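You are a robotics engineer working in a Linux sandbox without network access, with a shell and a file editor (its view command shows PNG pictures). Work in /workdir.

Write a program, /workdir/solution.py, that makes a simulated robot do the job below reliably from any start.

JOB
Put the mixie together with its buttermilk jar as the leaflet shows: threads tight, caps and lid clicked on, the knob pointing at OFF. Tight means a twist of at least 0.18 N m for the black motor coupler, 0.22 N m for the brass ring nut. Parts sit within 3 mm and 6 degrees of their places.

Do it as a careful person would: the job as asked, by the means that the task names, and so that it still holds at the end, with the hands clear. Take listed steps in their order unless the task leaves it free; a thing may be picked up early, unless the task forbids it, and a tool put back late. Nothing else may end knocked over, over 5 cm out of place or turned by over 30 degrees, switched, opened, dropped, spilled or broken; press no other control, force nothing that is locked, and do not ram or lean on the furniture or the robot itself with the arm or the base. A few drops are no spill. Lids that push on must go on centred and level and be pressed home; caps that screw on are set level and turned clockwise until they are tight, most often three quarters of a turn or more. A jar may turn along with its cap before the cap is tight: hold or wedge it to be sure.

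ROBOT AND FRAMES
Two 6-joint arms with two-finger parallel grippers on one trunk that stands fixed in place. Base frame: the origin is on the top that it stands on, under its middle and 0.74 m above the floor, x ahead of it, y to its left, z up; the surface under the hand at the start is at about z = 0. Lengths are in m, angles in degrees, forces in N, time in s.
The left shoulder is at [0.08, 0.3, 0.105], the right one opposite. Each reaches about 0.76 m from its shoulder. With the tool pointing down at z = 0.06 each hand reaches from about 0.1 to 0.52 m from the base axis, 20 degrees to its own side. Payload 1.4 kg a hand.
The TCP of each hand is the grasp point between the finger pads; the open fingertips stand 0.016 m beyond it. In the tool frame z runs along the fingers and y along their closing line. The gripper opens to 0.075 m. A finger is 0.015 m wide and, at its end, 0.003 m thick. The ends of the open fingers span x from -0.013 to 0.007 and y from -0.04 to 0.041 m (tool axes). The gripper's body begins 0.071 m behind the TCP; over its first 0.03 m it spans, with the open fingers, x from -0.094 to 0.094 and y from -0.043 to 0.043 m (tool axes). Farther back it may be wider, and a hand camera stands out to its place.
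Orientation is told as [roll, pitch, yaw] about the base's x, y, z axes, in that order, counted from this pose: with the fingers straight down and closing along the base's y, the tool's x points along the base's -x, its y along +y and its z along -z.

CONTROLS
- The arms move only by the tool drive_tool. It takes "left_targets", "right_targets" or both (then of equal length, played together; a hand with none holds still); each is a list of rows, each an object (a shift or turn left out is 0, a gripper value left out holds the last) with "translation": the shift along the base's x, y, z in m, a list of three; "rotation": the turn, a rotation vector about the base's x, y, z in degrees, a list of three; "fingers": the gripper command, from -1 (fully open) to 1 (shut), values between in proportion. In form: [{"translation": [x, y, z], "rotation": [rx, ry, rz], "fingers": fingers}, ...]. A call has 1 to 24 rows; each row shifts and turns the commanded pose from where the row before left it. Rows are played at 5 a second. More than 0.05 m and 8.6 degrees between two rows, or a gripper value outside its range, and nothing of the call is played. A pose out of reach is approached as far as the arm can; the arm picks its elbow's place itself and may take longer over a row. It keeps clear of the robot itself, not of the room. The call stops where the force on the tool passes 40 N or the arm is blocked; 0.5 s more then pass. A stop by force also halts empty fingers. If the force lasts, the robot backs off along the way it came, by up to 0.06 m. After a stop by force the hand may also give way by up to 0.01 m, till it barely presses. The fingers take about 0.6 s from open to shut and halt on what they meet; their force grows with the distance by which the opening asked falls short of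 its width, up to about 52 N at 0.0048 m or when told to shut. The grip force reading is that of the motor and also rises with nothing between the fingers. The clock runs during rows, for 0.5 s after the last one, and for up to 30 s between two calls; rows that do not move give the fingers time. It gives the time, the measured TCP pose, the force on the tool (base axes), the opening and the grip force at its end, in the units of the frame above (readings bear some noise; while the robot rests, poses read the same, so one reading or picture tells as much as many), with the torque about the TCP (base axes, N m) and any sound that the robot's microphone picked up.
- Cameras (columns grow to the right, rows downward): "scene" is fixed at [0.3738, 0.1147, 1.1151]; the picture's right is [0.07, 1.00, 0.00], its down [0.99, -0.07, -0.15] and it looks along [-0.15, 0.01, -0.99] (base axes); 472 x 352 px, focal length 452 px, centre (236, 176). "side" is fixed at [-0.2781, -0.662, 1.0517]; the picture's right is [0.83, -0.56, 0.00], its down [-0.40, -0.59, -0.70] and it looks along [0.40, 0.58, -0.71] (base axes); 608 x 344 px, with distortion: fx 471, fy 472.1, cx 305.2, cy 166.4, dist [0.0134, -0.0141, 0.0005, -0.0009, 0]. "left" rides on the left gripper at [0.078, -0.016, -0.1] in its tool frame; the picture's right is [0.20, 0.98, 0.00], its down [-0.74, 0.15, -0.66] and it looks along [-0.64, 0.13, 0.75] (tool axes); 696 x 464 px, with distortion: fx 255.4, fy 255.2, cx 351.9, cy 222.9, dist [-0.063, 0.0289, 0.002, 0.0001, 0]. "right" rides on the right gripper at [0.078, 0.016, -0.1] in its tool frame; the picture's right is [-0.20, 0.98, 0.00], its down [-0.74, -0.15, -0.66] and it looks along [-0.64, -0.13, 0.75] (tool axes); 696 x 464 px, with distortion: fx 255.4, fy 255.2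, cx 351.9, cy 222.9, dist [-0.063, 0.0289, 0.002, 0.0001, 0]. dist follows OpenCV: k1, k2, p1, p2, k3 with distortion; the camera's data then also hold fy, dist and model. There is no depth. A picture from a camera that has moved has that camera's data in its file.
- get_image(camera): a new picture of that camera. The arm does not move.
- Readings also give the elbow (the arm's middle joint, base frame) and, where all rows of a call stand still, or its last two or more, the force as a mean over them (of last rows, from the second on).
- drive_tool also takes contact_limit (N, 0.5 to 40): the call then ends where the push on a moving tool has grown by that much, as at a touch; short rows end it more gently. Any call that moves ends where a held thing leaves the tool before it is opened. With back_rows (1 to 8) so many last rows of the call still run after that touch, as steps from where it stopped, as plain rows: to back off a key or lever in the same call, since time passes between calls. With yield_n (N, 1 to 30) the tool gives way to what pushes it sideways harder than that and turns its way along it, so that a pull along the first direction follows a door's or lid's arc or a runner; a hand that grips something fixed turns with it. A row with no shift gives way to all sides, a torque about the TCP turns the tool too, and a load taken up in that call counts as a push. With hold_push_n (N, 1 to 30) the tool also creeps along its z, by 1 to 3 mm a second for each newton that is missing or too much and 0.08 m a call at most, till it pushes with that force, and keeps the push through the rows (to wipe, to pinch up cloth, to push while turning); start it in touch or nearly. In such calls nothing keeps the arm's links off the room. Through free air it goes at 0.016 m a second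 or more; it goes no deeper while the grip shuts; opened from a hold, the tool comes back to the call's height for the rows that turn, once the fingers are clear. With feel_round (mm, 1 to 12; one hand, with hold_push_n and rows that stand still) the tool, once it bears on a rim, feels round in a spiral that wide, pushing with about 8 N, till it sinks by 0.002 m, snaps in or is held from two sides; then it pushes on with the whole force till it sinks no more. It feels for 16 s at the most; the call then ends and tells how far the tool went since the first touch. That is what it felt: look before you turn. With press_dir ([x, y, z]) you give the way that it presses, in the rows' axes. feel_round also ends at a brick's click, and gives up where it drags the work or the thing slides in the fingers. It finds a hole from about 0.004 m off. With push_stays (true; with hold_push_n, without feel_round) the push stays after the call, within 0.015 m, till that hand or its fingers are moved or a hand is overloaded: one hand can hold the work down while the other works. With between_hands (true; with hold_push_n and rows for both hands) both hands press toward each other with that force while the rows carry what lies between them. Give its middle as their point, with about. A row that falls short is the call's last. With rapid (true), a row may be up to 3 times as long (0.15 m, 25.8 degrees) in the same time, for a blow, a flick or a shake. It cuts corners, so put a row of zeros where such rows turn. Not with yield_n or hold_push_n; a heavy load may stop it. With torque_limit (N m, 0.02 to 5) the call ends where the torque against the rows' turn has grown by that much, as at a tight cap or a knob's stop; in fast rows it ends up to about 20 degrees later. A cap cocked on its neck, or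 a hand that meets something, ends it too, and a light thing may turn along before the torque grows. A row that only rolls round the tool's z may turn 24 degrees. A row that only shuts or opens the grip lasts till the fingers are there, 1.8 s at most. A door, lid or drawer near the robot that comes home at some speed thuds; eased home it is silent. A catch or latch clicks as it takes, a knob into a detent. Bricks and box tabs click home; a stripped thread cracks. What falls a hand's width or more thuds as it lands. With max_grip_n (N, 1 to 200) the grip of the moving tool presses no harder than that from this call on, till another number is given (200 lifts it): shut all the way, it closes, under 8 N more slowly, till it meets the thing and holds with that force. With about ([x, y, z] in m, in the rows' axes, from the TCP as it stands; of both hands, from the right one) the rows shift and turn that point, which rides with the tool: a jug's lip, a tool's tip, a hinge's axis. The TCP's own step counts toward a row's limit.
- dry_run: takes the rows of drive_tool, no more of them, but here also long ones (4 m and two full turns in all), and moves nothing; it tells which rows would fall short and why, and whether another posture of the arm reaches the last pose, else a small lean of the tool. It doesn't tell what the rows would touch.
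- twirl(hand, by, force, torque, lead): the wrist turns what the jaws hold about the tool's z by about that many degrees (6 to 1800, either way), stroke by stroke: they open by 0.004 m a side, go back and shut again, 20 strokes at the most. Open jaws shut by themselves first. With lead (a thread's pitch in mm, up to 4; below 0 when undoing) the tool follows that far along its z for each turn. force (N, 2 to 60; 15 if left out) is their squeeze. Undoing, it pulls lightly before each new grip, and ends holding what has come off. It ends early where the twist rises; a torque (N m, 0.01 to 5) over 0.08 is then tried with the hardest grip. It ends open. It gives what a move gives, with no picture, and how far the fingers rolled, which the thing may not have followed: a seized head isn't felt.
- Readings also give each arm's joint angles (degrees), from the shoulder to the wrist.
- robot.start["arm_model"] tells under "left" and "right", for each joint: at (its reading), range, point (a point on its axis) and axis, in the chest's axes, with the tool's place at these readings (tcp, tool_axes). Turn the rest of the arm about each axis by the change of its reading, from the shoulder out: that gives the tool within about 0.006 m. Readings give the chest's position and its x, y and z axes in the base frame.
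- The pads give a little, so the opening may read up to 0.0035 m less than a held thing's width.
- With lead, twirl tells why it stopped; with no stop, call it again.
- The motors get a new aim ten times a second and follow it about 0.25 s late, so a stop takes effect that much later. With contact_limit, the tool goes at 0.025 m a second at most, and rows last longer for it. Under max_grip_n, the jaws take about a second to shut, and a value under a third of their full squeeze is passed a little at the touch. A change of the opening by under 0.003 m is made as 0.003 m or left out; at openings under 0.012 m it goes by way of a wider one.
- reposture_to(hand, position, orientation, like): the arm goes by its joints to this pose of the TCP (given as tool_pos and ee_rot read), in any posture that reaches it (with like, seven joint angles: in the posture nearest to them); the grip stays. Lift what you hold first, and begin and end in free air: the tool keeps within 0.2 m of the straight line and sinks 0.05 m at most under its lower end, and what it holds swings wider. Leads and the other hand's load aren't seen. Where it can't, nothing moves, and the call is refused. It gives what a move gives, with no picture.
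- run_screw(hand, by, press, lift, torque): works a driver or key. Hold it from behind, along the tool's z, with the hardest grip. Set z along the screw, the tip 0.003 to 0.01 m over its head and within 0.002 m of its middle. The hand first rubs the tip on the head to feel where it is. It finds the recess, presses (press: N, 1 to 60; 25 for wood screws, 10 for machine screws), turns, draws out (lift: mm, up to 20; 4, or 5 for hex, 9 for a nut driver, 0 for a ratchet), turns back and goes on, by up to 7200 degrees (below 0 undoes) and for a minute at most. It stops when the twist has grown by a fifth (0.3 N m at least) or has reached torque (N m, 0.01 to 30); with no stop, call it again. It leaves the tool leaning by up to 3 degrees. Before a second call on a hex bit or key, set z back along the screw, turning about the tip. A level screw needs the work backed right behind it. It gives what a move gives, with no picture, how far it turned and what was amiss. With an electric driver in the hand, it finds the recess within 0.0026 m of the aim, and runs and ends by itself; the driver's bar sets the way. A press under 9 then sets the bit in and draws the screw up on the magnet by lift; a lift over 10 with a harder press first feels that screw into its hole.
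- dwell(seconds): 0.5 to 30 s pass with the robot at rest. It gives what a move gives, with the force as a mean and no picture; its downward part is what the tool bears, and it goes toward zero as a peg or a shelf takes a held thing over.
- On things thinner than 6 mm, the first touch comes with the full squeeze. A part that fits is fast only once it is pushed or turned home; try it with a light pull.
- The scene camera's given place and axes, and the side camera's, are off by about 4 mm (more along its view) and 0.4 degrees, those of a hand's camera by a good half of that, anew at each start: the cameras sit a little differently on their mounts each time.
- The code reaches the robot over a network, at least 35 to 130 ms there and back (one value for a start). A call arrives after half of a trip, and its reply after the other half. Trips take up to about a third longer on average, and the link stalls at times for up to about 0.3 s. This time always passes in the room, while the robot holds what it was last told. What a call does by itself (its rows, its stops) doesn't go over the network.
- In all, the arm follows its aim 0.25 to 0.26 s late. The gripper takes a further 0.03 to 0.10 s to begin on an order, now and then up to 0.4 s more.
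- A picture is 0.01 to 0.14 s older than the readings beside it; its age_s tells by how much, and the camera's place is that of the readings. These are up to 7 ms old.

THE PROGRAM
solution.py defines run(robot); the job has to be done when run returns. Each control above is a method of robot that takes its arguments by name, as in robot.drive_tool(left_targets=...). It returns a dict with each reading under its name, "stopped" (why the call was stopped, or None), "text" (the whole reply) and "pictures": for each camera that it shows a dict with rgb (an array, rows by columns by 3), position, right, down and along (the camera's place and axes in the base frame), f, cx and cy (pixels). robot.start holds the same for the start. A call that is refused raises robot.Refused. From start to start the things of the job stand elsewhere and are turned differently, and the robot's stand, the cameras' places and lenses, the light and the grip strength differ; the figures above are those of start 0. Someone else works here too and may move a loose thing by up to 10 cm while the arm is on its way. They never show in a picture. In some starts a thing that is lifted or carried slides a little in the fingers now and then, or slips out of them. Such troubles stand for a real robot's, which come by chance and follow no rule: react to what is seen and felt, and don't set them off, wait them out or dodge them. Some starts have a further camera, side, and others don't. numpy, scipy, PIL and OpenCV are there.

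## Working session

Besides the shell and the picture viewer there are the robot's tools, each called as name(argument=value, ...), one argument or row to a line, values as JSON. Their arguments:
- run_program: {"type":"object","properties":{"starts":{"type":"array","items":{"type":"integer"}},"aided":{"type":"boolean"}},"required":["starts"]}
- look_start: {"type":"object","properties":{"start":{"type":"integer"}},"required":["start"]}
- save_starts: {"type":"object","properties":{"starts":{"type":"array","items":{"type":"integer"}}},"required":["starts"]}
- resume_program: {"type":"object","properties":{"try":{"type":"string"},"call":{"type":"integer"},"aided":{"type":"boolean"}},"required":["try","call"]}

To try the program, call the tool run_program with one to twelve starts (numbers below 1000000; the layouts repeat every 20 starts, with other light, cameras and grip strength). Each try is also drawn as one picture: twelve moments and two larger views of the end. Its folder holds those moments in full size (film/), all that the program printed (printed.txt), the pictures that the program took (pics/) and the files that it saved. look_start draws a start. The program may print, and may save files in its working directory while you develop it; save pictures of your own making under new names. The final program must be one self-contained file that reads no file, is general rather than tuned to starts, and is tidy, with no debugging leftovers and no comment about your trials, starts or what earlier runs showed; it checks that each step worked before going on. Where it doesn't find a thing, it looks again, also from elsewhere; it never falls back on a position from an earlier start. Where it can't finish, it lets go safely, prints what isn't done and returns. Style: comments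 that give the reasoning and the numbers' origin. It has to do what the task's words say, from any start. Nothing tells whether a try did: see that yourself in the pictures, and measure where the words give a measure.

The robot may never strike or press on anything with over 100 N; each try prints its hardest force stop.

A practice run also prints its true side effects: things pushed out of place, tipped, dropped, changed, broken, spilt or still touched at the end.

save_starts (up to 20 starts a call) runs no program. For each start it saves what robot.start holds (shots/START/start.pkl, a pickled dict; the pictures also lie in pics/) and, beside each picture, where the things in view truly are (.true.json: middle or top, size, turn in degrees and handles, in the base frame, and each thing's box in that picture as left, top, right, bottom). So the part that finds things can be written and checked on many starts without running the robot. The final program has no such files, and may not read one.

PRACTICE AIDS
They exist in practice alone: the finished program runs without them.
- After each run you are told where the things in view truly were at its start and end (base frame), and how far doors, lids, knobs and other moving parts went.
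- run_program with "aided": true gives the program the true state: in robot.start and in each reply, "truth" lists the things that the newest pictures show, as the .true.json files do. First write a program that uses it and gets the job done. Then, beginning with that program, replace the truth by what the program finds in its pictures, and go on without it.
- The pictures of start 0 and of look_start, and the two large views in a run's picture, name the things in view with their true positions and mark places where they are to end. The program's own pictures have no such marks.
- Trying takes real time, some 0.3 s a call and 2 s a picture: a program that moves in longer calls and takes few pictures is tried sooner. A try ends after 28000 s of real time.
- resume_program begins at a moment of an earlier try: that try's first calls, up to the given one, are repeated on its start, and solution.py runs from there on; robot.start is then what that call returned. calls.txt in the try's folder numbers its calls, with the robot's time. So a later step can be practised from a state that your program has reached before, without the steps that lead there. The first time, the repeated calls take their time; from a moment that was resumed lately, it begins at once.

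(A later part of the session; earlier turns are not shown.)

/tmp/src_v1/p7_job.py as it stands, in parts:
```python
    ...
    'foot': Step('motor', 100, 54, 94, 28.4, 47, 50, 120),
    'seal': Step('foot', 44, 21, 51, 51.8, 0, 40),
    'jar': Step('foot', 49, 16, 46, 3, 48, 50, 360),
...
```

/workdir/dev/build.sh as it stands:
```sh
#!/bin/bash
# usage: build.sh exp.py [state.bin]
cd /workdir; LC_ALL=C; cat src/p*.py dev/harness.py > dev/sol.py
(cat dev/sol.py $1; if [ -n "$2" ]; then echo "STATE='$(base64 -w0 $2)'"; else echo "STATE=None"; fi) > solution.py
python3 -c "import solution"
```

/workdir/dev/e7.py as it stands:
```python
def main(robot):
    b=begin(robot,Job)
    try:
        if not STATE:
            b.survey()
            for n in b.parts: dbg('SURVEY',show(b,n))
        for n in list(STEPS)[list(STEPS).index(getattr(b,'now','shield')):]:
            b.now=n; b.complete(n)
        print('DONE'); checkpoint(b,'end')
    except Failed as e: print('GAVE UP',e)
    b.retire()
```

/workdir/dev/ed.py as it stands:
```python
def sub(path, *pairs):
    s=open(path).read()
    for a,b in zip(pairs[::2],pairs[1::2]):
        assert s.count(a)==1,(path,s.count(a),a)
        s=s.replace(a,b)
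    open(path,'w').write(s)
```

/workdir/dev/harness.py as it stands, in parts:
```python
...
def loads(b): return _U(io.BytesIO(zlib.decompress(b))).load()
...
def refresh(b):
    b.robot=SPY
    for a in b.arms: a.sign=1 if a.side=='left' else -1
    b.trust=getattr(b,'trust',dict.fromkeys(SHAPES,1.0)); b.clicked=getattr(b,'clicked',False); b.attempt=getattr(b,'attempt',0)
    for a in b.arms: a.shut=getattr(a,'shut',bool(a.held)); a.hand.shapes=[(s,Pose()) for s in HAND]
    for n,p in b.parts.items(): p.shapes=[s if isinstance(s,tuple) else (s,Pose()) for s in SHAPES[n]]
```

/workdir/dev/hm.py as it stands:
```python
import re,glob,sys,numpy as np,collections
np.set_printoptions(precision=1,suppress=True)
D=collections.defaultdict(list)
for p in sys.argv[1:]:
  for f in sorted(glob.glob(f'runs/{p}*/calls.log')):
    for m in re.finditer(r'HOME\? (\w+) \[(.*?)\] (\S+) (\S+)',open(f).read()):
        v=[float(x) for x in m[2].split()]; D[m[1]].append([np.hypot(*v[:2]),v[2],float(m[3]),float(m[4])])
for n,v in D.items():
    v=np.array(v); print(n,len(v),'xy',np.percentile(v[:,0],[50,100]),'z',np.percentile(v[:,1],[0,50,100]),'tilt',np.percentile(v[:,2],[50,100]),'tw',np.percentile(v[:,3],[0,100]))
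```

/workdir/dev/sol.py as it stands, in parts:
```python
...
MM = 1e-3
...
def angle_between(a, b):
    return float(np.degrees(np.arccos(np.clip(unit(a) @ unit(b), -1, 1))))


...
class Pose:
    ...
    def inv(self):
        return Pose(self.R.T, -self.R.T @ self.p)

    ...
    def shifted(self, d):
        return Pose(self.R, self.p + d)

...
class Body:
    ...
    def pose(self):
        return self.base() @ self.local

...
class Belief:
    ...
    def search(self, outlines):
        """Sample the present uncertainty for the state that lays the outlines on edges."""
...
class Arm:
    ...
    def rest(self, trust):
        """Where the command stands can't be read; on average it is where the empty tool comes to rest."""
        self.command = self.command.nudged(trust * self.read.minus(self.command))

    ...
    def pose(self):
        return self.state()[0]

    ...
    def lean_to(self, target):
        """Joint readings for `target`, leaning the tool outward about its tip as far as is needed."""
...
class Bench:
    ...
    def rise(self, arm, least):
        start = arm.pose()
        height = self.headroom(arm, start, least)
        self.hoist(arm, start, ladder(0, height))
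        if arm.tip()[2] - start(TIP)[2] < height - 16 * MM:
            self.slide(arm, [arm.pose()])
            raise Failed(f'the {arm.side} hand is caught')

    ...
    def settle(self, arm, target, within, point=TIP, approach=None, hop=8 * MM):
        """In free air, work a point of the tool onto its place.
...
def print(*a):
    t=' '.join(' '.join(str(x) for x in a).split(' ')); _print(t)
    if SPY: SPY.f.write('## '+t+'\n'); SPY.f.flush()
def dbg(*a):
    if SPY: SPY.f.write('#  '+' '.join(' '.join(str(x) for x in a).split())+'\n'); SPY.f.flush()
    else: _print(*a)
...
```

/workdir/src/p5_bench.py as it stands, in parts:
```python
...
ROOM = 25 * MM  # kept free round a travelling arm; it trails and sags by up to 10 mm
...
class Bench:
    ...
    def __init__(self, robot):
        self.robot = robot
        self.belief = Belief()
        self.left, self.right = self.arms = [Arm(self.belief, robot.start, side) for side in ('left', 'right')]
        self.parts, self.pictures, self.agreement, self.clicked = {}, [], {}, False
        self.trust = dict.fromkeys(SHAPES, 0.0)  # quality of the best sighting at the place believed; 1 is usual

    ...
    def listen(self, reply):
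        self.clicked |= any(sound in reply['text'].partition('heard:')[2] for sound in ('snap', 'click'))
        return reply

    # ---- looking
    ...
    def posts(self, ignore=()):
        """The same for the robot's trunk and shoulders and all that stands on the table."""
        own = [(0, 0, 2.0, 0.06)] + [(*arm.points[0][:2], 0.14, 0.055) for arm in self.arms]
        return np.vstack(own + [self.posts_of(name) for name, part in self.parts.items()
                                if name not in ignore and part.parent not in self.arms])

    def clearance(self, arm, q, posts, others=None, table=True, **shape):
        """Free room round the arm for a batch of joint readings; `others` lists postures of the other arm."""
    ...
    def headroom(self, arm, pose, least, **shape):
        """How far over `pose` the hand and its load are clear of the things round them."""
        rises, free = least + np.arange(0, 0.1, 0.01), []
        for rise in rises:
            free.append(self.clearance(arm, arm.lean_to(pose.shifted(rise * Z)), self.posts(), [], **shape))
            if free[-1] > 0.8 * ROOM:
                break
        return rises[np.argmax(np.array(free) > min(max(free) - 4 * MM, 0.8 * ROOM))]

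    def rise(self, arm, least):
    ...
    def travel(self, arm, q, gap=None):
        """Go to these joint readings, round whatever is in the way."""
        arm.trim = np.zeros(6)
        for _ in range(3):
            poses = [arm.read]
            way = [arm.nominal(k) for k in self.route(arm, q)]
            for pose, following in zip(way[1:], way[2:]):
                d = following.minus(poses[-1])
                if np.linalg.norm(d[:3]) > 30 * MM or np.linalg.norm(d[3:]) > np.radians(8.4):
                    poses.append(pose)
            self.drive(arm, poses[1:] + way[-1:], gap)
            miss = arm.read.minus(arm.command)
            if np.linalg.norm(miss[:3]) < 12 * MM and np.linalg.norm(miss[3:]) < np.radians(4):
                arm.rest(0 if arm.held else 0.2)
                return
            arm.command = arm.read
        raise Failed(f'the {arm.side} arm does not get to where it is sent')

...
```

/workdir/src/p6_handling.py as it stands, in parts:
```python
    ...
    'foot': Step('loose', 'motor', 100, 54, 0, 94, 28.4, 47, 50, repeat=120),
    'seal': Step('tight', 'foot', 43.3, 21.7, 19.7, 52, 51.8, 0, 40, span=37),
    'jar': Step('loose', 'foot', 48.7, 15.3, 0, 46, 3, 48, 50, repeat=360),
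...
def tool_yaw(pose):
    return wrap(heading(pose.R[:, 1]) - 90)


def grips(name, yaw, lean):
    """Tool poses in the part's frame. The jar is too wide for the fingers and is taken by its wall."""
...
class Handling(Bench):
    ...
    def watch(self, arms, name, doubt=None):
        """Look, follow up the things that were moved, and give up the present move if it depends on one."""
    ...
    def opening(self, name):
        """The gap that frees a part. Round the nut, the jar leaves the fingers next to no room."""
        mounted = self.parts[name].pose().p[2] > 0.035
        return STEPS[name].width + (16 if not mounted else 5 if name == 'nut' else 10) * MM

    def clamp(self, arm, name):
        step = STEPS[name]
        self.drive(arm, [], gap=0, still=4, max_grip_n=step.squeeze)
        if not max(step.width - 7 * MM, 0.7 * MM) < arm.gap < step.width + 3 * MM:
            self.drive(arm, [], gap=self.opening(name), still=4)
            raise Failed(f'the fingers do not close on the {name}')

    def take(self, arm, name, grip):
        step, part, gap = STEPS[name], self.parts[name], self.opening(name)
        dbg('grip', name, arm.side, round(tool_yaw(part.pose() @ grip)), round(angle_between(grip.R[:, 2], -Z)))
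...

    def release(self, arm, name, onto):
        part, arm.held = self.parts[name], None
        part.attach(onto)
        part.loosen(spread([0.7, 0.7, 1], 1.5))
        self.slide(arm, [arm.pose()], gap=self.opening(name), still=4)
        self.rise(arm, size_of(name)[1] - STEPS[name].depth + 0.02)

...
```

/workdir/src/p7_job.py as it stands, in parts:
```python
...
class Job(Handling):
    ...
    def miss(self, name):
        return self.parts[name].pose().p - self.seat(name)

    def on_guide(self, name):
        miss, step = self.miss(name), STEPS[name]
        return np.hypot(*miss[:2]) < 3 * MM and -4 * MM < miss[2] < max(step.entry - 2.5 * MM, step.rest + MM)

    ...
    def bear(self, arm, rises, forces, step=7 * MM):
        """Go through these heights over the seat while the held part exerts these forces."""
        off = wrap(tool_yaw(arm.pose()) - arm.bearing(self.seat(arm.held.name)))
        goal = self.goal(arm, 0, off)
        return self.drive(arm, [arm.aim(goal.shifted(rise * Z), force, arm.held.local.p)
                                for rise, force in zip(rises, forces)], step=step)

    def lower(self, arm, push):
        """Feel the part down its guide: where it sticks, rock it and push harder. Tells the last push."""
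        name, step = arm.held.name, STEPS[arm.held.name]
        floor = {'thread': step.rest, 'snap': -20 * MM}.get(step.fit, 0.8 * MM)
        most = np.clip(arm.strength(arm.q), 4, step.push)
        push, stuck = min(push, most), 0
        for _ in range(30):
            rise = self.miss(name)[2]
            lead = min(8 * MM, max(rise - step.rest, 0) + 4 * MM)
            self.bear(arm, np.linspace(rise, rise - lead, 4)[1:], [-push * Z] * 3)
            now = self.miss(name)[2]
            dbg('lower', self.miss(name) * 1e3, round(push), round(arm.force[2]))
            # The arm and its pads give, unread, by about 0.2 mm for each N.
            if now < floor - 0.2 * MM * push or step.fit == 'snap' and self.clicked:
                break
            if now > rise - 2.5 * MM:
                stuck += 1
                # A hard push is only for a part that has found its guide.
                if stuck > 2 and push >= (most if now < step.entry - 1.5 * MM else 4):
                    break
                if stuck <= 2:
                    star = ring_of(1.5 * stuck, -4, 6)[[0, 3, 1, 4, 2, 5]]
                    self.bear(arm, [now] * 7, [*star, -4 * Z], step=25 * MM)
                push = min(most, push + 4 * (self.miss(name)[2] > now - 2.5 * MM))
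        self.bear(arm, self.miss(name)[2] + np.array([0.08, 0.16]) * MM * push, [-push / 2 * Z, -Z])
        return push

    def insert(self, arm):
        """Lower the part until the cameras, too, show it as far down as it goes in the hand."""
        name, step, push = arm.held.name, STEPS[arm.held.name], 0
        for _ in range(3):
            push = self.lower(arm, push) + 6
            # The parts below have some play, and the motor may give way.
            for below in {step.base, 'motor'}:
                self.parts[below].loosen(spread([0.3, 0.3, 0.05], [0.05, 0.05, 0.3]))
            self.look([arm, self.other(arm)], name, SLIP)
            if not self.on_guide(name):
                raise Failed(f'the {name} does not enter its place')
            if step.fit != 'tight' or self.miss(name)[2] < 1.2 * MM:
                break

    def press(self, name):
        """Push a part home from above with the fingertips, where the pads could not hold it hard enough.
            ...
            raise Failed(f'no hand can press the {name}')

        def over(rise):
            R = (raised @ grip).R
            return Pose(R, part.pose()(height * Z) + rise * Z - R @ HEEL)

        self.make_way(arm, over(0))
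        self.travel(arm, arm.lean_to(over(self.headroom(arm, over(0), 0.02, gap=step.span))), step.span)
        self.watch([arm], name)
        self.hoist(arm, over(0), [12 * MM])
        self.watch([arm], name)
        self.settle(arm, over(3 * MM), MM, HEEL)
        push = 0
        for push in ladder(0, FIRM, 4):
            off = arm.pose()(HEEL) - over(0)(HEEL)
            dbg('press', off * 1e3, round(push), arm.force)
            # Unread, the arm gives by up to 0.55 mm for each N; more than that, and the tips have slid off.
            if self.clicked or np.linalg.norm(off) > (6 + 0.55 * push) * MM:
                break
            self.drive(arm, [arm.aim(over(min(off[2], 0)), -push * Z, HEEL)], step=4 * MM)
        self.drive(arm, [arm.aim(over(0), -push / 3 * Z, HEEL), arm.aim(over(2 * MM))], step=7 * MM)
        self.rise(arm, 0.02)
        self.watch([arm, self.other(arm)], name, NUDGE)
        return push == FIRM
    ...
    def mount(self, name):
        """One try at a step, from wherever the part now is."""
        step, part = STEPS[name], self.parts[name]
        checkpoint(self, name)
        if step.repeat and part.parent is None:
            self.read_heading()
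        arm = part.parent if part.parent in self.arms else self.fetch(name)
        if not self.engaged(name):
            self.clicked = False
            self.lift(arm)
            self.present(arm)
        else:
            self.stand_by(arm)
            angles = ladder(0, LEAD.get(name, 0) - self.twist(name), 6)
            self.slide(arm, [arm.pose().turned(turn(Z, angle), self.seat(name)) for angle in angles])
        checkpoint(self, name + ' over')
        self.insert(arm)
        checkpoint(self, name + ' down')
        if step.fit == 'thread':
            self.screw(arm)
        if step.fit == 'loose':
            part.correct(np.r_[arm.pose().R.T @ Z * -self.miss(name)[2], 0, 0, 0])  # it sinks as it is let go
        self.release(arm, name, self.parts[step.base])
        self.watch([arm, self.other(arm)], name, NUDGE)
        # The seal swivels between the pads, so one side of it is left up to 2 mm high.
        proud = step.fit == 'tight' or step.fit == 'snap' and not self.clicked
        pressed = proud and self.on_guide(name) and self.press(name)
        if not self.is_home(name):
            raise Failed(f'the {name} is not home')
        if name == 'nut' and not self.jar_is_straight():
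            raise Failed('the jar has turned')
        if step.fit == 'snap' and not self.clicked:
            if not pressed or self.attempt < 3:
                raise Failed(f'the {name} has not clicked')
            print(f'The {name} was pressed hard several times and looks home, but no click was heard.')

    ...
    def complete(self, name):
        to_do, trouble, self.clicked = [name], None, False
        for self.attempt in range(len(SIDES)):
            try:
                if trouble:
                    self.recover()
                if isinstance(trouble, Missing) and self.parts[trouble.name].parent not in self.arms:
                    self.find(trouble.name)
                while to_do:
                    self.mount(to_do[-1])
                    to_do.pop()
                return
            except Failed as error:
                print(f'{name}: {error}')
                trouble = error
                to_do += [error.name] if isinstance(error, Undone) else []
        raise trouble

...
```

```bash
cd /workdir; python3 - <<'E'
import sys; sys.path.insert(0,'dev')
from ed import sub
sub('src/p6_handling.py',"""        self.watch([arm], name)
        self.settle(arm, part.pose() @ grip, 0.8 * MM)
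        self.clamp(arm, name)
""","""        self.watch([arm], name)
        self.grasp(arm, name, grip)

    def grasp(self, arm, name, grip):
        part = self.parts[name]
        self.settle(arm, part.pose() @ grip, 0.8 * MM)
        self.clamp(arm, name)
""",
"""    def release(self, arm, name, onto):
        part, arm.held""","""    def let_go(self, arm, name, onto):
        part, arm.held""",
"""gap=self.opening(name), still=4)
        self.rise(arm, size_of""","""gap=self.opening(name), still=4)

    def release(self, arm, name, onto):
        self.let_go(arm, name, onto)
        self.rise(arm, size_of""",
"""51.8, 0, 40, span=37)""","""51.8, 0, 40)""")
sub('src/p7_job.py',"""        for _ in range(3):
            push = self.lower(arm, push) + 6
""","""        for again in range(3):
            if again:  # the pads creep down the seal till their tips stand on the foot, so it needs a new grip
                yaw, lean = tool_yaw(arm.held.local.inv()), angle_between(arm.pose().R[:, 2], -Z)
                self.let_go(arm, name, self.parts[step.base])
                self.grasp(arm, name, grips(name, yaw, lean)[0].shifted(0.5 * MM * Z))
            push = self.lower(arm, push)
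""",
"""self.miss(name)[2] < 1.2 * MM:""","""self.miss(name)[2] < 0.5 * MM:""",
"""        # The seal swivels between the pads, so one side of it is left up to 2 mm high.
        proud = step.fit == 'tight' or step.fit == 'snap' and not self.clicked
        pressed = proud and self.on_guide(name) and self.press(name)
""","""        pressed = step.fit == 'snap' and not self.clicked and self.on_guide(name) and self.press(name)
""")
E
dev/at 029_start121 "whipper slipped out" 7 22 210 1 | cut -c1-210
```

```text
settle [0.1 0.2 0.6] [-0 0 0]
639 l n4 [0 0 0] [0 0 0] {'max_grip_n': 25} [1.0] -> [306.9 -171.2 36.6] [0.2 -22.4 -61.7] F[-0.1 -0.5 0.2] T[0.01 0.04 -0.01] g16.0/23.3
640 l n7 [-0.2 0.7 34] [0.1 -0 -0.1] -> [306.8 -171.2 71.8] [0.2 -22.6 -61.8] F[-2.3 3.6 -1.5] T[-0.02 0.02 -0.01] g16.0/22.8
look 641 whip:0.71 lid:0.66 cap:0.83 fing:0.69 | whipper [304.2 -159.9 39.6] tilt[0.6 0.1] yaw 1.6 rel [-32 -281.3 39.5] TRUE [316 -159 39] top 51 tilt 0 yaw 2.0
642 l n19 [17.1 287.1 197.4] [-2.9 -0.1 27.8] -> [339.5 -117.9 135.4] [2.3 -24.1 -58.8] F[0.1 -0.1 -0.4] T[-0.02 -0.04 -0.01] g0.0/0.4 stopped in row 4 (left hand): the held thing left the tool; the commanded p
## whipper: the whipper slipped out of the fingers
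643 l n5 [-0 0 0] [-0 0 0] [0.81] -> [339.2 -117.8 136.3] [2.4 -24.1 -58.8] F[-0.5 1.6 -1.5] T[-0.03 -0.04 -0.06] g6.1/0.2
644 r n5 [0.5 -1.2 0.1] [0 -0.4 0.3] -> [256.2 -524.2 217.6] [-0.5 -22.8 -49.5] F[0.5 1.4 -1.0] T[-0.03 -0.01 -0.03] g75.0/0.1
FIND whipper
645 l n3 [-0.2 0.1 0.9] [0 -0.1 0] [-1.0] -> [339.3 -117.3 137.2] [2.3 -24.1 -58.8] F[1.0 -1.2 0.8] T[0.01 0.01 0.03] g75.0/0.1
sight whipper 1.15 [321.8 -131.6 4.1] 0 []
adopt whipper
look 646 lid:0.77 stop:0.79 whip:0.82 cap:0.84 fing:0.92 | motor [318.9 122.8 -0] tilt[0.5 0] yaw 3.4 TRUE [331 122.6 0] top 117 tilt 0 yaw 3.0
CHECKPOINT whipper 646 t 1143.8 real 1754
grip whipper left -59 18
647 l n5 [-15.6 -25.7 -63.6] [0.6 2.6 -0.5] [0.1] -> [323.4 -141.8 73.4] [0.3 -22.5 -58.5] F[5.0 -9.3 2.7] T[0.1 -0.02 0.0] g35.3/0.2
look 648 whip:0.78 lid:0.74 stop:0.83 cap:0.83 fing:0.03 | whipper [322 -132.1 4.3] tilt[0.1 -0] yaw -0.0 TRUE [334 -132 4] top 16 tilt 0 yaw 6.0
649 l n4 [-0 -1.4 -22.2] [-0.1 0.1 0] -> [323.2 -142.9 50.9] [0.4 -22.3 -58.5] F[0.6 -1.4 1.0] T[0.03 -0.02 -0.02] g35.0/0.0
look 650 whip:0.68 lid:0.62 stop:0.78 cap:0.79 fing:0.82 | whipper [322 -132 4.4] tilt[0.2 0] yaw 0.0 TRUE [334 -132 4] top 16 tilt 0 yaw 6.0
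651 l n6 [1 0.4 -9.8] [-0 0.1 0.1] -> [324.4 -143.8 43.1] [0.4 -22.6 -58.4] F[0.7 -0.8 0.6] T[0.03 0.01 0.01] g35.0/0.1
settle [-0.2 -0.3 -2.2] [0.1 0.3 0]
look 652 whip:0.63 lid:0.66 stop:0.84 cap:0.79 fing:0.80 | whipper [321.9 -131.9 4.5] tilt[0.2 0] yaw 0.0 TRUE [334 -132 4] top 16 tilt 0 yaw 6.0
653 l n6 [0.8 0.4 -4.8] [0 0.2 0.1] -> [325.9 -144.6 40] [0.1 -22.7 -58.2] F[0.0 -0.6 0.9] T[0.0 0.04 0.04] g35.0/0.0
```

```bash
cd /workdir; dev/at 029_start127 "foot slipped out" 5 14 210 1 | cut -c1-210; echo; dev/at 029_start128 "out of the left" 6 3 200 1; echo; grep -h "heard" runs/029_start133/calls.log | cut -c1-30,120-260; grep -h "HOME? stopper" runs/029_start133/calls.log; grep "| stopper" runs/029_start133/calls.log | tail -1 | cut -d'|' -f2;  grep -c "heard: snap" runs/029_*/calls.log | tr '\n' ' '
```

```text
settle [1.4 1.3 -1.5] [-0 0.3 -0.3]
283 l n6 [2.3 0.8 -0.9] [0.1 0.2 -0.5] -> [233.6 528.4 71.9] [-0.2 -17.3 84.4] F[-1.2 -0.4 0.3] T[-0.04 0.01 0.02] g44.8/0.0
settle [-0.4 0.1 0.7] [0.2 0 -0.1]
284 l n4 [0 0 0] [0 0 0] {'max_grip_n': 50} [1.0] -> [232.8 527.7 70.1] [0.1 -17.0 84.3] F[0.3 0.1 0.0] T[-0.04 -0.04 0.03] g27.2/46.0
285 l n7 [-0.2 -0.9 33.4] [-0.3 0.2 0] -> [233.5 525.9 99.9] [0.5 -16.5 84.0] F[-0.4 0.8 0.2] T[-0.02 -0.03 -0.05] g0.0/44.2 stopped in row 7 (left hand): the held thing left the tool; the commanded pose is now
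## foot: the foot slipped out of the fingers
286 l n5 [-0 0 0] [0 -0 -0] [0.81] -> [233.3 526 100] [0.5 -16.5 84.1] F[0.7 0.4 -0.2] T[-0.01 -0.02 0.06] g6.0/0.0
287 r n5 [0.5 2.4 2.3] [0.2 -0.1 -0.1] -> [245.2 -513.5 216.5] [-2.5 -19.8 -48.3] F[0.2 -1.2 -0.6] T[-0.05 -0.01 0.05] g75.0/0.0
FIND foot
288 l n3 [-0.2 0.1 0.1] [0 -0 0.1] [-1.0] -> [233.4 526 100] [0.5 -16.5 84.1] F[0.5 0.0 0.4] T[-0.02 0.0 0.02] g74.9/0.0
sight foot 1.23 [228.2 521.8 4.6] -131 []
look 289 jar:0.64 foot:0.43 fing:0.95 | motor [323.1 109 -0] tilt[0.3 0] yaw -10.0 TRUE [329.5 105.8 0] top 117 tilt 0 yaw -10.0
CHECKPOINT foot 289 t 506.7 real 677
290 l n19 [-0.4 -331.9 26.7] [-39.9 -18.4 -39] [-1.0] -> [235.6 195.3 127.3] [-34.3 16.2 49.6] F[1.2 1.1 0.0] T[0.01 -0.04 0.01] g74.9/0.1
look 291 moto:0.84 knob:0.94 shie:0.91 coup:0.87 spin:0.78 fing:0.94 | motor [323 109 -0] tilt[0.3 -0] yaw -10.0 TRUE [329.5 105.8 0] top 117 tilt 0 yaw -10.0
TURN 0.0 32
grip foot left 98 14

look 711 jar:0.71 foot:0.67 moto:0.79 fing:0.78 nut:0.80 | spacer [325.2 -0.2 165.5] tilt[0.6 -0.1] yaw -24.1 rel [0.1 -0.6 165.6] TRUE [316 0 165] top 173 tilt 0 yaw -21.0
CHECKPOINT spacer down 711 t 1103.5 real 1839
712 l n5 [0.5 -0.9 3] [-0.4 -0.2 -0] [0.2] -> [318.6 11.6 180.2] [-0.2 -19.6 -47.1] F[0.5 -1.0 1.1] T[0.01 0.0 0.01] g30.2/0.0
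## spacer: a pose is out of the left arm's reach
713 l n5 [-3 8.7 -4] [-0.7 -2.2 0.7] -> [317.2 16.9 177.8] [0.5 -22.3 -46.8] F[0.7 -1.6 1.9] T[0.06 0.06 -0.01] g30.4/0.1
714 l n13 [-1.6 5.8 76.1] [-4.5 -5 0.6] -> [314.3 26.6 249.9] [1.6 -27.7 -46.5] F[0.6 -1.3 1.5] T[0.0 0.02 0.01] g30.2/0.1
715 r n5 [0.3 -0.1 -0.8] [-0.3 0.5 -0.4] -> [273 -105.2 252.6] [24.0 22.3 -47.5] F[-0.1 0.4 0.5] T[-0.03 -0.03 0.02] g74.9/0.0

704 t1235.1 drive r n7 [-7.8 -1 0.03] g20.1/40.5 heard: snap
753 t1323.5 drive l n6 [-8.1 5 -0.37 0.13] g34.7/46.9 heard: snap
825 t1453.5 drive l n6 [-6.4 40.22 -0.01] g30.4/40.8 heard: snap
826 t1456.5 drive l n12 [28.2 01 -0.03 0.0] g30.4/40.6 heard: pop
874 t1542.3 drive l n5 [-0.3 019 0.09] g34.7/41.0 heard: snap
#  HOME? stopper [-0.3 0.1 1.1] 1.1 0
 stopper [365.4 88.3 230.9] tilt[ 1.2 -0.1] yaw 74.6 rel [ -1.2 -1.3 231. ] TRUE [356. 94. 231.] top 252 tilt 0 yaw 69.0
runs/029_start120/calls.log:4 runs/029_start121/calls.log:4 runs/029_start124/calls.log:4 runs/029_start125/calls.log:4 runs/029_start126/calls.log:4 runs/029_start127/calls.log:4 runs/029_start128/calls.log:4 runs/029_start133/calls.log:4 runs/029_start135/calls.log:4 runs/029_start136/calls.log:4 runs/029_start138/calls.log:4 runs/029_start139/calls.log:4 
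```

```bash
cd /workdir; dev/at 029_start133 "heard: pop" 12 12 230 1 | cut -c1-230; grep -h "grip stopper" runs/029_*/calls.log | tr '\n' ' '; grep -ho "heard: [a-z ,]*" runs/02[0-9]_*/calls.log | sort | uniq -c
```

```text
lower [-0 0.4 1.5] 0 3
820 l n14 [-4.7 3.1 -7.3] [1.9 2.8 0] -> [358.7 110.5 246.4] [0.7 -24.9 -34.1] F[0.8 -0.3 4.7] T[0.04 0.01 0.05] g30.4/40.6
821 l n5 [-0.3 0.4 -4.2] [-0 0 0.3] -> [358.7 110.5 245.9] [0.7 -25.7 -33.9] F[1.2 -1.0 6.6] T[0.02 0.02 0.0] g30.4/40.8
lower [0.5 0.5 1.1] 4 7
822 l n6 [-5.3 3.3 -11] [1.9 2.9 0.2] -> [358.6 110.7 245.6] [0.8 -25.7 -33.9] F[1.2 -0.1 9.5] T[-0.02 -0.02 -0.07] g30.4/40.7
lower [0.4 0.8 0.8] 8 10
823 l n6 [-5.9 3.8 -10.4] [1.8 2.9 0.1] -> [358.7 110.8 245.2] [0.9 -25.5 -33.9] F[1.1 0.5 14.4] T[-0.1 -0.06 -0.03] g30.4/40.6
lower [0.1 1.1 0.3] 12 14
824 l n6 [-6.2 4 -9.9] [1.8 2.9 0.1] -> [358 110.8 244.7] [0.9 -25.4 -33.6] F[-0.1 0.8 16.3] T[-0.08 -0.15 -0.03] g30.4/41.1
lower [-0.4 1 -0.1] 16 16
825 l n6 [-6.4 4.3 -9.3] [1.9 2.9 0.3] -> [357.4 112.5 242.1] [1.0 -24.6 -33.4] F[-0.1 0.0 19.4] T[0.03 -0.22 -0.01] g30.4/40.8 heard: snap
lower [-1.4 2.6 -2.8] 20 19
826 l n12 [28.2 -17.9 52.1] [-8.6 -13.8 0.2] -> [358.6 110.3 246.8] [0.4 -24.9 -32.9] F[0.5 0.8 1.5] T[0.01 -0.03 0.0] g30.4/40.6 heard: pop
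look 828 stop:0.70 jar:0.74 foot:0.67 moto:0.76 lid:0.73 fing:0.92 | stopper [365.7 88.3 231.1] tilt[0.4 0] yaw 74.6 rel [-0.9 -1.3 231.2] TRUE [356 94 231] top 252 tilt 0 yaw 69.0
CHECKPOINT stopper down 828 t 1456.5 real 2368
829 l n5 [0.5 -0.2 4] [-0.5 -1.1 0.2] [-0.11] -> [358.4 110.8 248.1] [0.5 -25.2 -32.7] F[1.3 -0.6 1.1] T[0.01 0.06 -0.01] g41.5/0.0
830 l n9 [0 1.3 49.5] [-3.5 -5.2 0.4] -> [357.9 111.7 297.4] [0.3 -31.7 -32.3] F[-4.0 2.6 -7.0] T[-0.04 -0.07 -0.05] g41.5/0.0
look 832 stop:0.70 lid:0.66 fing:0.90 jar:0.89 foot:0.75 moto:0.83 | stopper [365.5 88.3 230.9] tilt[1.1 -0] yaw 74.6 rel [-1.1 -1.3 231] TRUE [356 94 231] top 252 tilt 0 yaw 69.0
HOME? stopper [-0.3 0.1 1.1] 1.1 0
#  grip stopper right 6 8 #  grip stopper left -63 28 #  grip stopper right 6 8 #  grip stopper left -53 36 #  grip stopper right 6 38 #  grip stopper right -10 26 #  grip stopper right 7 8 #  grip stopper left -64 26 #  grip stopper right 7 14 #  grip stopper left -65 24 #  grip stopper right -8 30 #  grip stopper right 0 8 #  grip stopper left -70 30 #  grip stopper right 8 8 #  grip stopper left -67 26 #  grip stopper right 6 8 #  grip stopper left -65 26 #  grip stopper right 6 38 #  grip stopper right 6 8 #  grip stopper left -66 24       1 heard: pop
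    126 heard: snap
      5 heard: snap 
```

```bash
cd /workdir; dev/at 029_start128 "CHECKPOINT spacer over" 24 8 150 1 | grep -v look | cut -c1-170; grep -h "fell short\|falls short\|short" runs/029_*/calls.log | cut -c1-300 | sed 's/.*g[0-9.]*\/[0-9.]* //' | cut -c1-90| sed 's/[0-9.]\+/N/g' | sort | uniq -c
```

```text
695 l n7 [2.1 0.3 -37.5] [4.5 3.7 0.3] -> [315.2 20.1 214] [1.2 -21.7 -47.2] F[-0.2 1.3 -1.0] T[0.01 0.03 -0.07] g18.2/16.7
698 l n6 [-0.7 -0.8 -3.8] [-0.1 -0 -0.1] -> [315.1 19.7 210] [1.2 -21.7 -47.1] F[2.2 -0.7 1.4] T[0.05 0.03 -0.01] g18.2/16.8
settle [2.6 -8.6 3.6] [0.5 2 -0.9]
699 l n7 [3.2 -6.8 3.6] [0.4 1.7 -0.6] -> [318 12 213.2] [0.0 -20.3 -47.3] F[-2.6 3.2 -3.4] T[-0.04 -0.01 0.02] g18.2/16.0
settle [0.4 -1.1 0.7] [0.2 0.3 -0.2]
700 l n6 [0.3 -1 0.7] [0.1 0.3 -0.2] -> [318.9 11 214.5] [0.0 -20.1 -47.5] F[0.6 -0.4 0.0] T[0.04 0.02 0.03] g18.2/15.8
settle [-0.5 -0.1 -0.5] [0 0.2 0]
701 l n6 [-0.3 -0.1 -0.4] [0 0.2 0] -> [317.9 10.2 212.8] [-0.2 -19.8 -47.6] F[-1.9 3.3 -2.8] T[-0.06 -0.03 -0.03] g18.2/16.6
settle [0.2 0.6 0.9] [-0 -0.1 0.1]
702 l n6 [0.4 0.7 0.7] [-0 -0.1 0.2] -> [319.3 12.4 215] [-0.1 -20.2 -47.3] F[2.8 -3.8 3.8] T[-0.04 0.0 0.07] g18.2/16.0
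settle [-0.4 -0.6 -0.9] [0.2 0.2 -0]
miss [-0.1 0.2 34.4]
CHECKPOINT spacer over 704 t 1093.9 real 1818
705 l n5 [-0.1 -0.5 -7.8] [0.2 0 -0.1] -> [318.7 10.9 207.2] [0.1 -19.7 -47.5] F[6.2 -6.0 5.0] T[0.06 0.1 -0.07] g18.2/16.3
lower [0 -0.4 26.5] 0 5
706 l n5 [-0.2 -0.2 -8] [-0 0 -0] -> [319.6 11.6 197.7] [0.0 -19.6 -47.2] F[5.1 -7.0 5.9] T[0.09 0.04 0.06] g18.2/16.1
lower [0.6 0 16.9] 0 6
707 l n5 [-0.3 -0.3 -9.5] [0 0 0.1] -> [318 10.5 188.2] [0.2 -19.7 -47.4] F[-2.7 4.2 -4.4] T[-0.08 -0.05 -0.08] g18.2/16.2
lower [-0.4 -0.5 7.4] 0 -4
708 l n5 [0.5 0.4 -9.5] [-0 0 0.1] -> [318.9 11 180.2] [-0.1 -19.9 -47.1] F[-1.7 1.2 -0.2] T[0.03 0.0 0.03] g18.2/16.3
lower [0 -0.4 -0.5] 0 0
```

```bash
cd /workdir; grep -E "^(68[7-9]|69[0-5]) " runs/029_start128/calls.log | grep -v image | cut -c1-200; python3 - <<'E'
import glob,re
import numpy as np
for d in sorted(glob.glob('/workdir/runs/02[79]_*')):
    cur='';o=[]
    for l in open(d+'/calls.log'):
        m=re.search(r'CHECKPOINT (\w+)',l)
        if m: cur=m[1]
        if l.startswith('#  settle'):
            v=np.array(l.split('[')[1].split(']')[0].split(),float)
            if np.linalg.norm(v)>6.5: o.append(f'{cur}:{np.linalg.norm(v):.0f}')
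    if o: print(d[-12:],o)
E
```

```text
687 t1065.8 drive r n24 [-19.9 -458.7 -38.5] [3.9 10.8 -105.4] -> [299.5 -466.1 218.8] [-0.3 -18.9 -31.7] F[5.8 -2.8 4.8] T[-0.01 0.11 0.03] g48.9/0.2
688 t1067.5 drive r n6 [-58. -44.7 -7.4] [-0.5 0.8 -18.9] -> [242.3 -510.9 211.9] [-1.2 -18.6 -50.1] F[0.6 -0.6 1.2] T[0.08 0.01 0.02] g48.9/0.0
689 t1072.4 drive l n18 [8.1 -169.6 193.2] [-1.7 -9.6 -23.1] -> [314.2 22.1 251.5] [0.8 -27.7 -47.1] F[-1.2 1.2 -3.4] T[-0.03 -0.07 0.01] g18.2/16.2
691 t1078.5 drive r n24 [31.4 406.8 41.4] [47.1 6.3 9.4] [-1.0] -> [273.5 -106.1 252.3] [24.1 22.1 -47.2] F[-0.3 -2.2 -3.0] T[0.03 -0.02 0.1] g74.9/0.1
692 t1079.4 drive r n2 [0. 0. 0.] [0. 0. 0.] -> [272.7 -105.1 252.2] [24.1 22.2 -47.2] F[0.8 -0.6 0.2] T[-0.02 -0.03 0.04] g74.9/0.1
695 t1082.3 drive l n7 [2.1 0.3 -37.5] [4.5 3.7 0.3] -> [315.2 20.1 214.] [1.2 -21.7 -47.2] F[-0.2 1.3 -1.0] T[0.01 0.03 -0.07] g18.2/16.7
027_start102 ['lid:7']
027_start106 ['jar:8']
027_start108 ['jar:7']
027_start109 ['cap:7']
027_start111 ['cap:7']
027_start112 ['lid:7']
027_start113 ['spindle:7', 'jar:7']
027_start114 ['coupler:7', 'cap:7']
027_start117 ['spindle:7', 'lid:8']
029_start121 ['jar:8']
029_start125 ['jar:8']
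029_start126 ['cap:7']
029_start128 ['jar:8', 'spacer:8', 'spacer:10']
029_start133 ['jar:7']
029_start135 ['cap:7']
029_start136 ['jar:7', 'whipper:7']
029_start138 ['coupler:8', 'coupler:7']
```

```bash
cd /workdir; python3 - <<'E'
import sys; sys.path.insert(0,'dev')
from ed import sub
sub('src/p5_bench.py',"""        self.parts, self.pictures, self.agreement, self.clicked = {}, [], {}, False
""","""        self.parts, self.pictures, self.agreement, self.clicks = {}, [], {}, 0
""",
"""        self.clicked |= any(sound in reply['text'].partition('heard:')[2] for sound in ('snap', 'click'))
        return reply
""",'''        """A catch snaps as it takes, and pops if it comes undone again."""
        heard = reply['text'].partition('heard:')[2].partition('\\n')[0]
        self.clicks += heard.count('snap') + heard.count('click') - heard.count('pop')
        return reply

    @property
    def clicked(self):
        return self.clicks > 0
''',
"""        for rise in rises:
            free.append(self.clearance(arm, arm.lean_to(pose.shifted(rise * Z)), self.posts(), [], **shape))
            if free[-1] > 0.8 * ROOM:
                break
""","""        for rise in rises:
            q = arm.lean_to(pose.shifted(rise * Z))
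            free.append(self.clearance(arm, q, self.posts(), [], **shape))
            if free[-1] > 0.8 * ROOM:
                break
""")
sub('src/p7_job.py',"            self.clicked = False\n","            self.clicks = min(self.clicks, 0)\n",
"to_do, trouble, self.clicked = [name], None, False","to_do, trouble, self.clicks = [name], None, 0",
"""        self.bear(arm, self.miss(name)[2] + np.array([0.08, 0.16]) * MM * push, [-push / 2 * Z, -Z])
""","""        # Ease off, but not all the way: the arm springs back and might pull a catch open again.
        rises = self.miss(name)[2] + np.array([0.08, 0.13]) * MM * push
        self.bear(arm, rises, [-push / 2 * Z, -(1 + push / 8) * Z])
""")
sub('dev/harness.py',"b.clicked=getattr(b,'clicked',False)","b.clicks=getattr(b,'clicks',int(vars(b).get('clicked',0)))")
E
dev/build.sh dev/e7.py; cat dev/mk.py; head -30 dev/ov.py; cat > /tmp/a.py <<'E'
import sys; sys.path.insert(0,'/workdir/dev')
from ov import *
b,_,_=loads(open('/workdir/runs/029_start128/state_711.bin','rb').read()); a=b.left; p=a.pose(); a.held=None
for r in np.arange(0.0,0.12,0.008):
    try: q=a.lean_to(p.shifted(r*Z)); print(round(r,3),np.degrees(q), round(b.clearance(a,q,b.posts(),[])*1e3))
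    except Failed as e: print(r,e)
E
python3 /tmp/a.py
```

```text
"""mk.py RUN n -> /tmp/state.bin from the state before look n"""
import sys; sys.path.insert(0,'/workdir/dev')
from ov import *
for e in looks(sys.argv[1]):
    if e['n']==int(sys.argv[2]): open('/tmp/state.bin','wb').write(dumps((loads(e['pre']),e['truth'],e['n']))); print('ok')
"""ov.py RUN n[,n..] [name] [half_mm] [mode]: crops of saved looks, raw + overlay after refit. mode: r raw only, p prior only"""
import sys,glob; sys.path.insert(0,'/workdir/dev')
import sol; from sol import *
def looks(run):
    f=open(sorted(glob.glob(f'/workdir/runs/{run}*'))[0]+'/looks.pkl','rb')
    while True:
        try: yield pickle.load(f)
        except EOFError: return
def restore(e,fresh=True):
    b=loads(e['pre']); pics=[]
    for side,d in e['pics']:
        d=dict(d); d['rgb']=cv2.imdecode(np.frombuffer(d['rgb'],np.uint8),1); a=getattr(b,side); pics.append(Picture(d,a.camera,a.fingers))
    if fresh: refresh(b)
    return b,pics
def crop(b,p,centre,half,bodies,size=400):
    cam=p.camera.pose(); q=cam.inv()(centre); uv=p.project(q); h=half*p.focal[0]/max(q[2],.03); k=size/2/h
    up=p.project(cam.inv()(centre+.002*Z))-uv; a=np.arctan2(up[0],-up[1]); Rm=k*np.array([[np.cos(a),np.sin(a)],[-np.sin(a),np.cos(a)]])
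    M=np.c_[Rm,size/2-Rm@uv]; im=cv2.warpAffine(p.rgb,M,(size,size),flags=cv2.INTER_CUBIC)
    im=(255*np.clip(im/max(np.percentile(im,99.5),1),0,1)**.7).astype(np.uint8); o=im.copy()
    for t in b.belief.outlines(p,bodies+p.fingers,b.solids()) if bodies else []:
        d,w=t.measure(2)
        for x,ok in zip(t.uv@Rm.T+M[:,2],(w>.5)&(np.abs(d)<1)): cv2.circle(o,tuple((x*8).astype(int).tolist()),8,(0,255,0) if ok else (255,0,255),-1,cv2.LINE_AA,3)
    return im,o
def sheet(t,cols=4):
    t=t+[np.zeros_like(t[0])]*(-len(t)%cols if len(t)>cols else 0)
    cv2.imwrite('/workdir/pics/o.png',np.vstack([np.hstack(t[i:i+cols]) for i in range(0,len(t),cols)])[...,::-1])
if __name__=='__main__':
    a=sys.argv+['']*4; ns=[int(x) for x in a[2].split(',')]; tiles=[]
    for e in looks(a[1]):
        if e['n'] in ns:
0.0 [48.1 18.8 69.8 71.8 90.2  1. ] -52
0.008 [48.1 19.3 67.1 73.9 90.2  1. ] -44
0.016 [48.1 20.  64.2 76.  90.2  0.9] -36
0.024 [48.1 20.8 61.2 78.3 90.2  0.9] -28
0.032 [48.1 21.8 57.9 80.7 90.3  0.9] -20
0.04 [48.1 22.9 54.3 83.2 90.3  0.9] -12
0.048 [48.1 24.2 50.3 85.8 90.3  0.9] -4
0.056 [48.1 22.5 51.3 84.6 90.2  0.9] 3
0.064 [48.1 20.8 52.2 83.3 90.2  0.9] 10
0.072 [48.1 22.4 47.8 86.1 90.2  0.9] 18
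0.08 [48.1 20.8 48.7 84.8 90.2  0.9] 26
0.088 [48.1 19.3 49.5 83.5 90.2  0.9] 33
0.096 [48.  17.7 50.4 82.2 90.2  0.9] 41
0.104 [48.  19.6 45.4 85.3 90.2  0.9] 45
0.112 [48.  18.  46.3 83.9 90.2  0.9] 46
```

```bash
cd /workdir; cat > dev/off.py <<'E'
"""offset between summed rows and read pose, at unloaded calls"""
import re,sys,glob,numpy as np
np.set_printoptions(precision=0,suppress=True)
def offs(d,h):
    c=None;cur=''
    for l in open(d+'/calls.log'):
        m=re.search(r'CHECKPOINT (\w+)',l)
        if m: cur=m[1]
        m=re.match(r'(\d+) t\S+ drive (\w) n(\d+) \[(.*?)\].*-> \[(.*?)\]',l)
        if m and m[2]==h:
            t,p=(np.array(m[k].split(),float) for k in (4,5))
            c=p.copy() if c is None or 'stopped' in l else c+t
            yield int(m[1]),cur,int(m[3]),np.linalg.norm(t),p-c,p
if __name__=='__main__':
    for n,cur,rows,t,o,p in offs('runs/'+sys.argv[1],sys.argv[2]):
        if int(sys.argv[3])<=n<=int(sys.argv[4]): print(n,cur[:3],rows,o,end='; ')
E
python3 dev/off.py 029_start128 l 650 698;  grep -E "^(66[3-9]|67[0-3]) " runs/029_start128/calls.log | grep -v image | cut -c1-170
```

```text
675 spa 14 [-2. 12. -5.]; 677 spa 4 [-4. 13. -4.]; 679 spa 6 [-3. 11. -3.]; 680 spa 6 [-4. 13. -4.]; 681 spa 6 [-3. 12. -3.]; 683 spa 6 [-3. 12. -3.]; 684 spa 4 [-4. 12. -5.]; 685 spa 7 [-5. 12. -7.]; 689 spa 18 [-4. 14. -6.]; 695 spa 7 [-5. 12. -6.]; 698 spa 6 [-4. 12. -6.]; 663 t1018.2 drive r n6 [-0.4 1.6 -0.7] [0.3 0.5 0.7] -> [320.3 -7.5 175.7] [0.2 -14.8 88.8] F[0.1 0.5 0.9] T[-0.01 -0.01 -0.03] g48.9/0.1
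666 t1020.5 drive r n4 [0. 0. 0.] [0. 0. 0.] {'max_grip_n': 25} [1.0] -> [320.5 -7.2 175.7] [0.5 -14.8 88.7] F[0.3 1.1 1.6] T[0.03 -0.1 -0.02] g43.2/20.8
667 t1027.8 drive r n11 [-5. 2.7 -8.] [-3.8 -1.1 -79.8] {'torque_limit': 0.25} -> [319.5 -7.4 174.9] [0.6 -14.5 76.3] F[-1.1 -1.2 0.2] T[0.04 -0.01 0.03] g42.1/22.5 stopp
668 t1028.6 drive r n1 [-0. 0. -6.] [-0.7 0.7 -1.3] {'max_grip_n': 48} -> [320.2 -7.1 174.3] [0.7 -14.4 74.7] F[-2.6 -3.8 -0.4] T[0.09 -0.15 -0.01] g41.9/41.5
669 t1029.4 drive r n1 [-0.2 0. 0.3] [-0. -0.1 -2.] {'max_grip_n': 48} -> [320. -6.8 174.5] [0.6 -14.4 74.2] F[-1.7 -1.4 0.2] T[0.02 -0.15 0.3] g41.9/41.2
670 t1030.1 drive r n1 [-0.2 0.1 -0.] [-0.1 -0. -2.] {'max_grip_n': 48} -> [320.1 -7. 174.7] [0.5 -14.4 73.8] F[1.3 -0.5 1.6] T[0.09 0.02 0.6] g41.9/41.5
671 t1031.7 drive r n5 [1.2 1.5 4.2] [0.9 0. 3.4] [-0.3] -> [320.2 -6.2 174.6] [1.0 -14.2 74.0] F[-1.1 -0.9 0.1] T[-0.02 0.0 0.05] g48.9/0.1
672 t1035.3 drive r n13 [-2. -2.7 84.6] [10.5 -8.8 0.1] -> [318.8 -7.6 254.2] [-4.3 -26.0 75.4] F[0.5 -0.5 -1.4] T[0.0 0.0 0.0] g48.9/0.2
```

```bash
cd /workdir; python3 - <<'E'
import sys; sys.path.insert(0,'dev')
from ed import sub
sub('src/p5_bench.py',"""                arm.rest(0 if arm.held else 0.2)
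""","""                # Friction and load account for up to 4 mm; more is from a row that fell short.
                arm.rest(max(0 if arm.held else 0.2, 1 - 4 * MM / max(np.linalg.norm(miss[:3]), MM)))
                dbg('rest', miss[:3] * 1e3)
""","""            q = arm.lean_to(pose.shifted(rise * Z))
            free.append(self.clearance(arm, q, self.posts(), [], **shape))
""","""            free.append(self.clearance(arm, arm.lean_to(pose.shifted(rise * Z)), self.posts(), [], **shape))
""")
E
grep -h "HOME? jar" runs/029_*/calls.log | cut -c13- | tr '\n' ';'; echo; dev/at 029_start121 "stopper was moved" 6 0 200 1 | cut -c1-200;  dev/at 029_start139 "jar is not where" 4 5 200 1 | cut -c1-200; python3 dev/hm.py 029
```

```text
 [-0.9 0.2 -0.2] 0.4 3.1; [-0.7 -0.1 -0.2] 0.7 6.5; [ 0.5 -1. -0.3] 0.6 2.2; [-1.1 0.6 -0.1] 0.4 3.3; [-1.3 0.2 -0.1] 0.4 3.1; [-1. -0.6 -0.2] 0.5 3.4; [-0.5 0.4 -0.4] 0.3 2.1; [ 0.3 1. -0.4] 0.4 4.0; [-0.7 -0.8 -0.2] 0.7 2.0; [-0.7 -0.9 -0.1] 0.4 3.1; [ 0.5 -0.6 -0.3] 0.3 3.5; [-1.1 0.2 -0.2] 0.4 3.0; [-1.3 -0.3 -0.3] 0.3 2.9;
look 773 stop:0.01 fing:0.90 | stopper [416.9 -261.7 3.2] tilt[0.1 0.3] yaw -0.1 TRUE [430 -177 4] top 25 tilt 0 yaw -9.0
sight stopper 0.95 [417.2 -178.8 3.9] 0 []
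adopt stopper
## stopper: the stopper was moved
look 364 jar:0.05 knob:0.85 fing:0.96 | jar [394.8 471.1 3.5] tilt[0.2 0.2] yaw -3.8 TRUE [335.2 494.2 4] top 72 tilt 0 yaw -6.0
## jar: the jar is not where it was
365 l n5 [0.8 1.3 0.8] [0.5 -0.4 0.3] -> [422.1 540.2 118.7] [-6.8 -16.4 -14.9] F[2.2 1.3 0.5] T[0.0 0.02 -0.02] g18.7/0.0
366 r n5 [0.2 -0.1 -0.2] [0.2 -0 -0.1] -> [261.7 -529.2 221.2] [2.1 -24.3 -52.9] F[0.1 0.4 -1.8] T[-0.01 -0.04 0.0] g74.9/0.1
FIND jar
367 l n3 [-0.2 -0.1 -2.9] [-0.2 0.3 0.2] [-1.0] -> [421.6 539.9 117.3] [-7.0 -16.2 -14.7] F[-2.7 -0.9 -1.6] T[0.0 0.01 -0.01] g74.9/0.1
shield 12 xy [0.6 0.8] z [0.2 0.2 0.3] tilt [0.2 0.7] tw [0. 0.]
coupler 12 xy [0.3 0.5] z [0.  0.2 0.4] tilt [0.4 0.9] tw [0. 0.]
spindle 12 xy [0.7 0.9] z [-0.1 -0.   0.1] tilt [0.3 0.5] tw [0. 0.]
foot 12 xy [0.5 1.3] z [0.5 0.6 0.8] tilt [0.5 0.6] tw [-1.   0.1]
seal 12 xy [0.7 0.9] z [-1.5 -0.8  1. ] tilt [0.6 0.9] tw [0. 0.]
jar 13 xy [1.1 1.3] z [-0.4 -0.2 -0.1] tilt [0.4 0.7] tw [2.  6.5]
nut 12 xy [0.2 0.4] z [-0.6 -0.3 -0.2] tilt [0.3 0.5] tw [0. 0.]
spacer 12 xy [0.5 1.1] z [0.  0.3 0.5] tilt [0.6 0.9] tw [0. 0.]
whipper 12 xy [0.8 1.2] z [-0.3 -0.1  0.2] tilt [0.3 1. ] tw [0. 0.]
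cap 12 xy [0.8 1.4] z [-0.3  0.   0.2] tilt [0.3 1.2] tw [0. 0.]
lid 12 xy [0.3 0.8] z [-0.6 -0.5 -0.3] tilt [0.3 0.4] tw [0. 0.]
stopper 12 xy [0.1 0.3] z [-0.3 -0.2  1.1] tilt [0.8 1.1] tw [0. 0.]
knob 12 xy [0.5 0.9] z [0.3 0.8 1. ] tilt [0.9 1.2] tw [-0.3  0.3]
```

```bash
cd /workdir; dev/build.sh dev/e7.py
```

```text
(no output)
```

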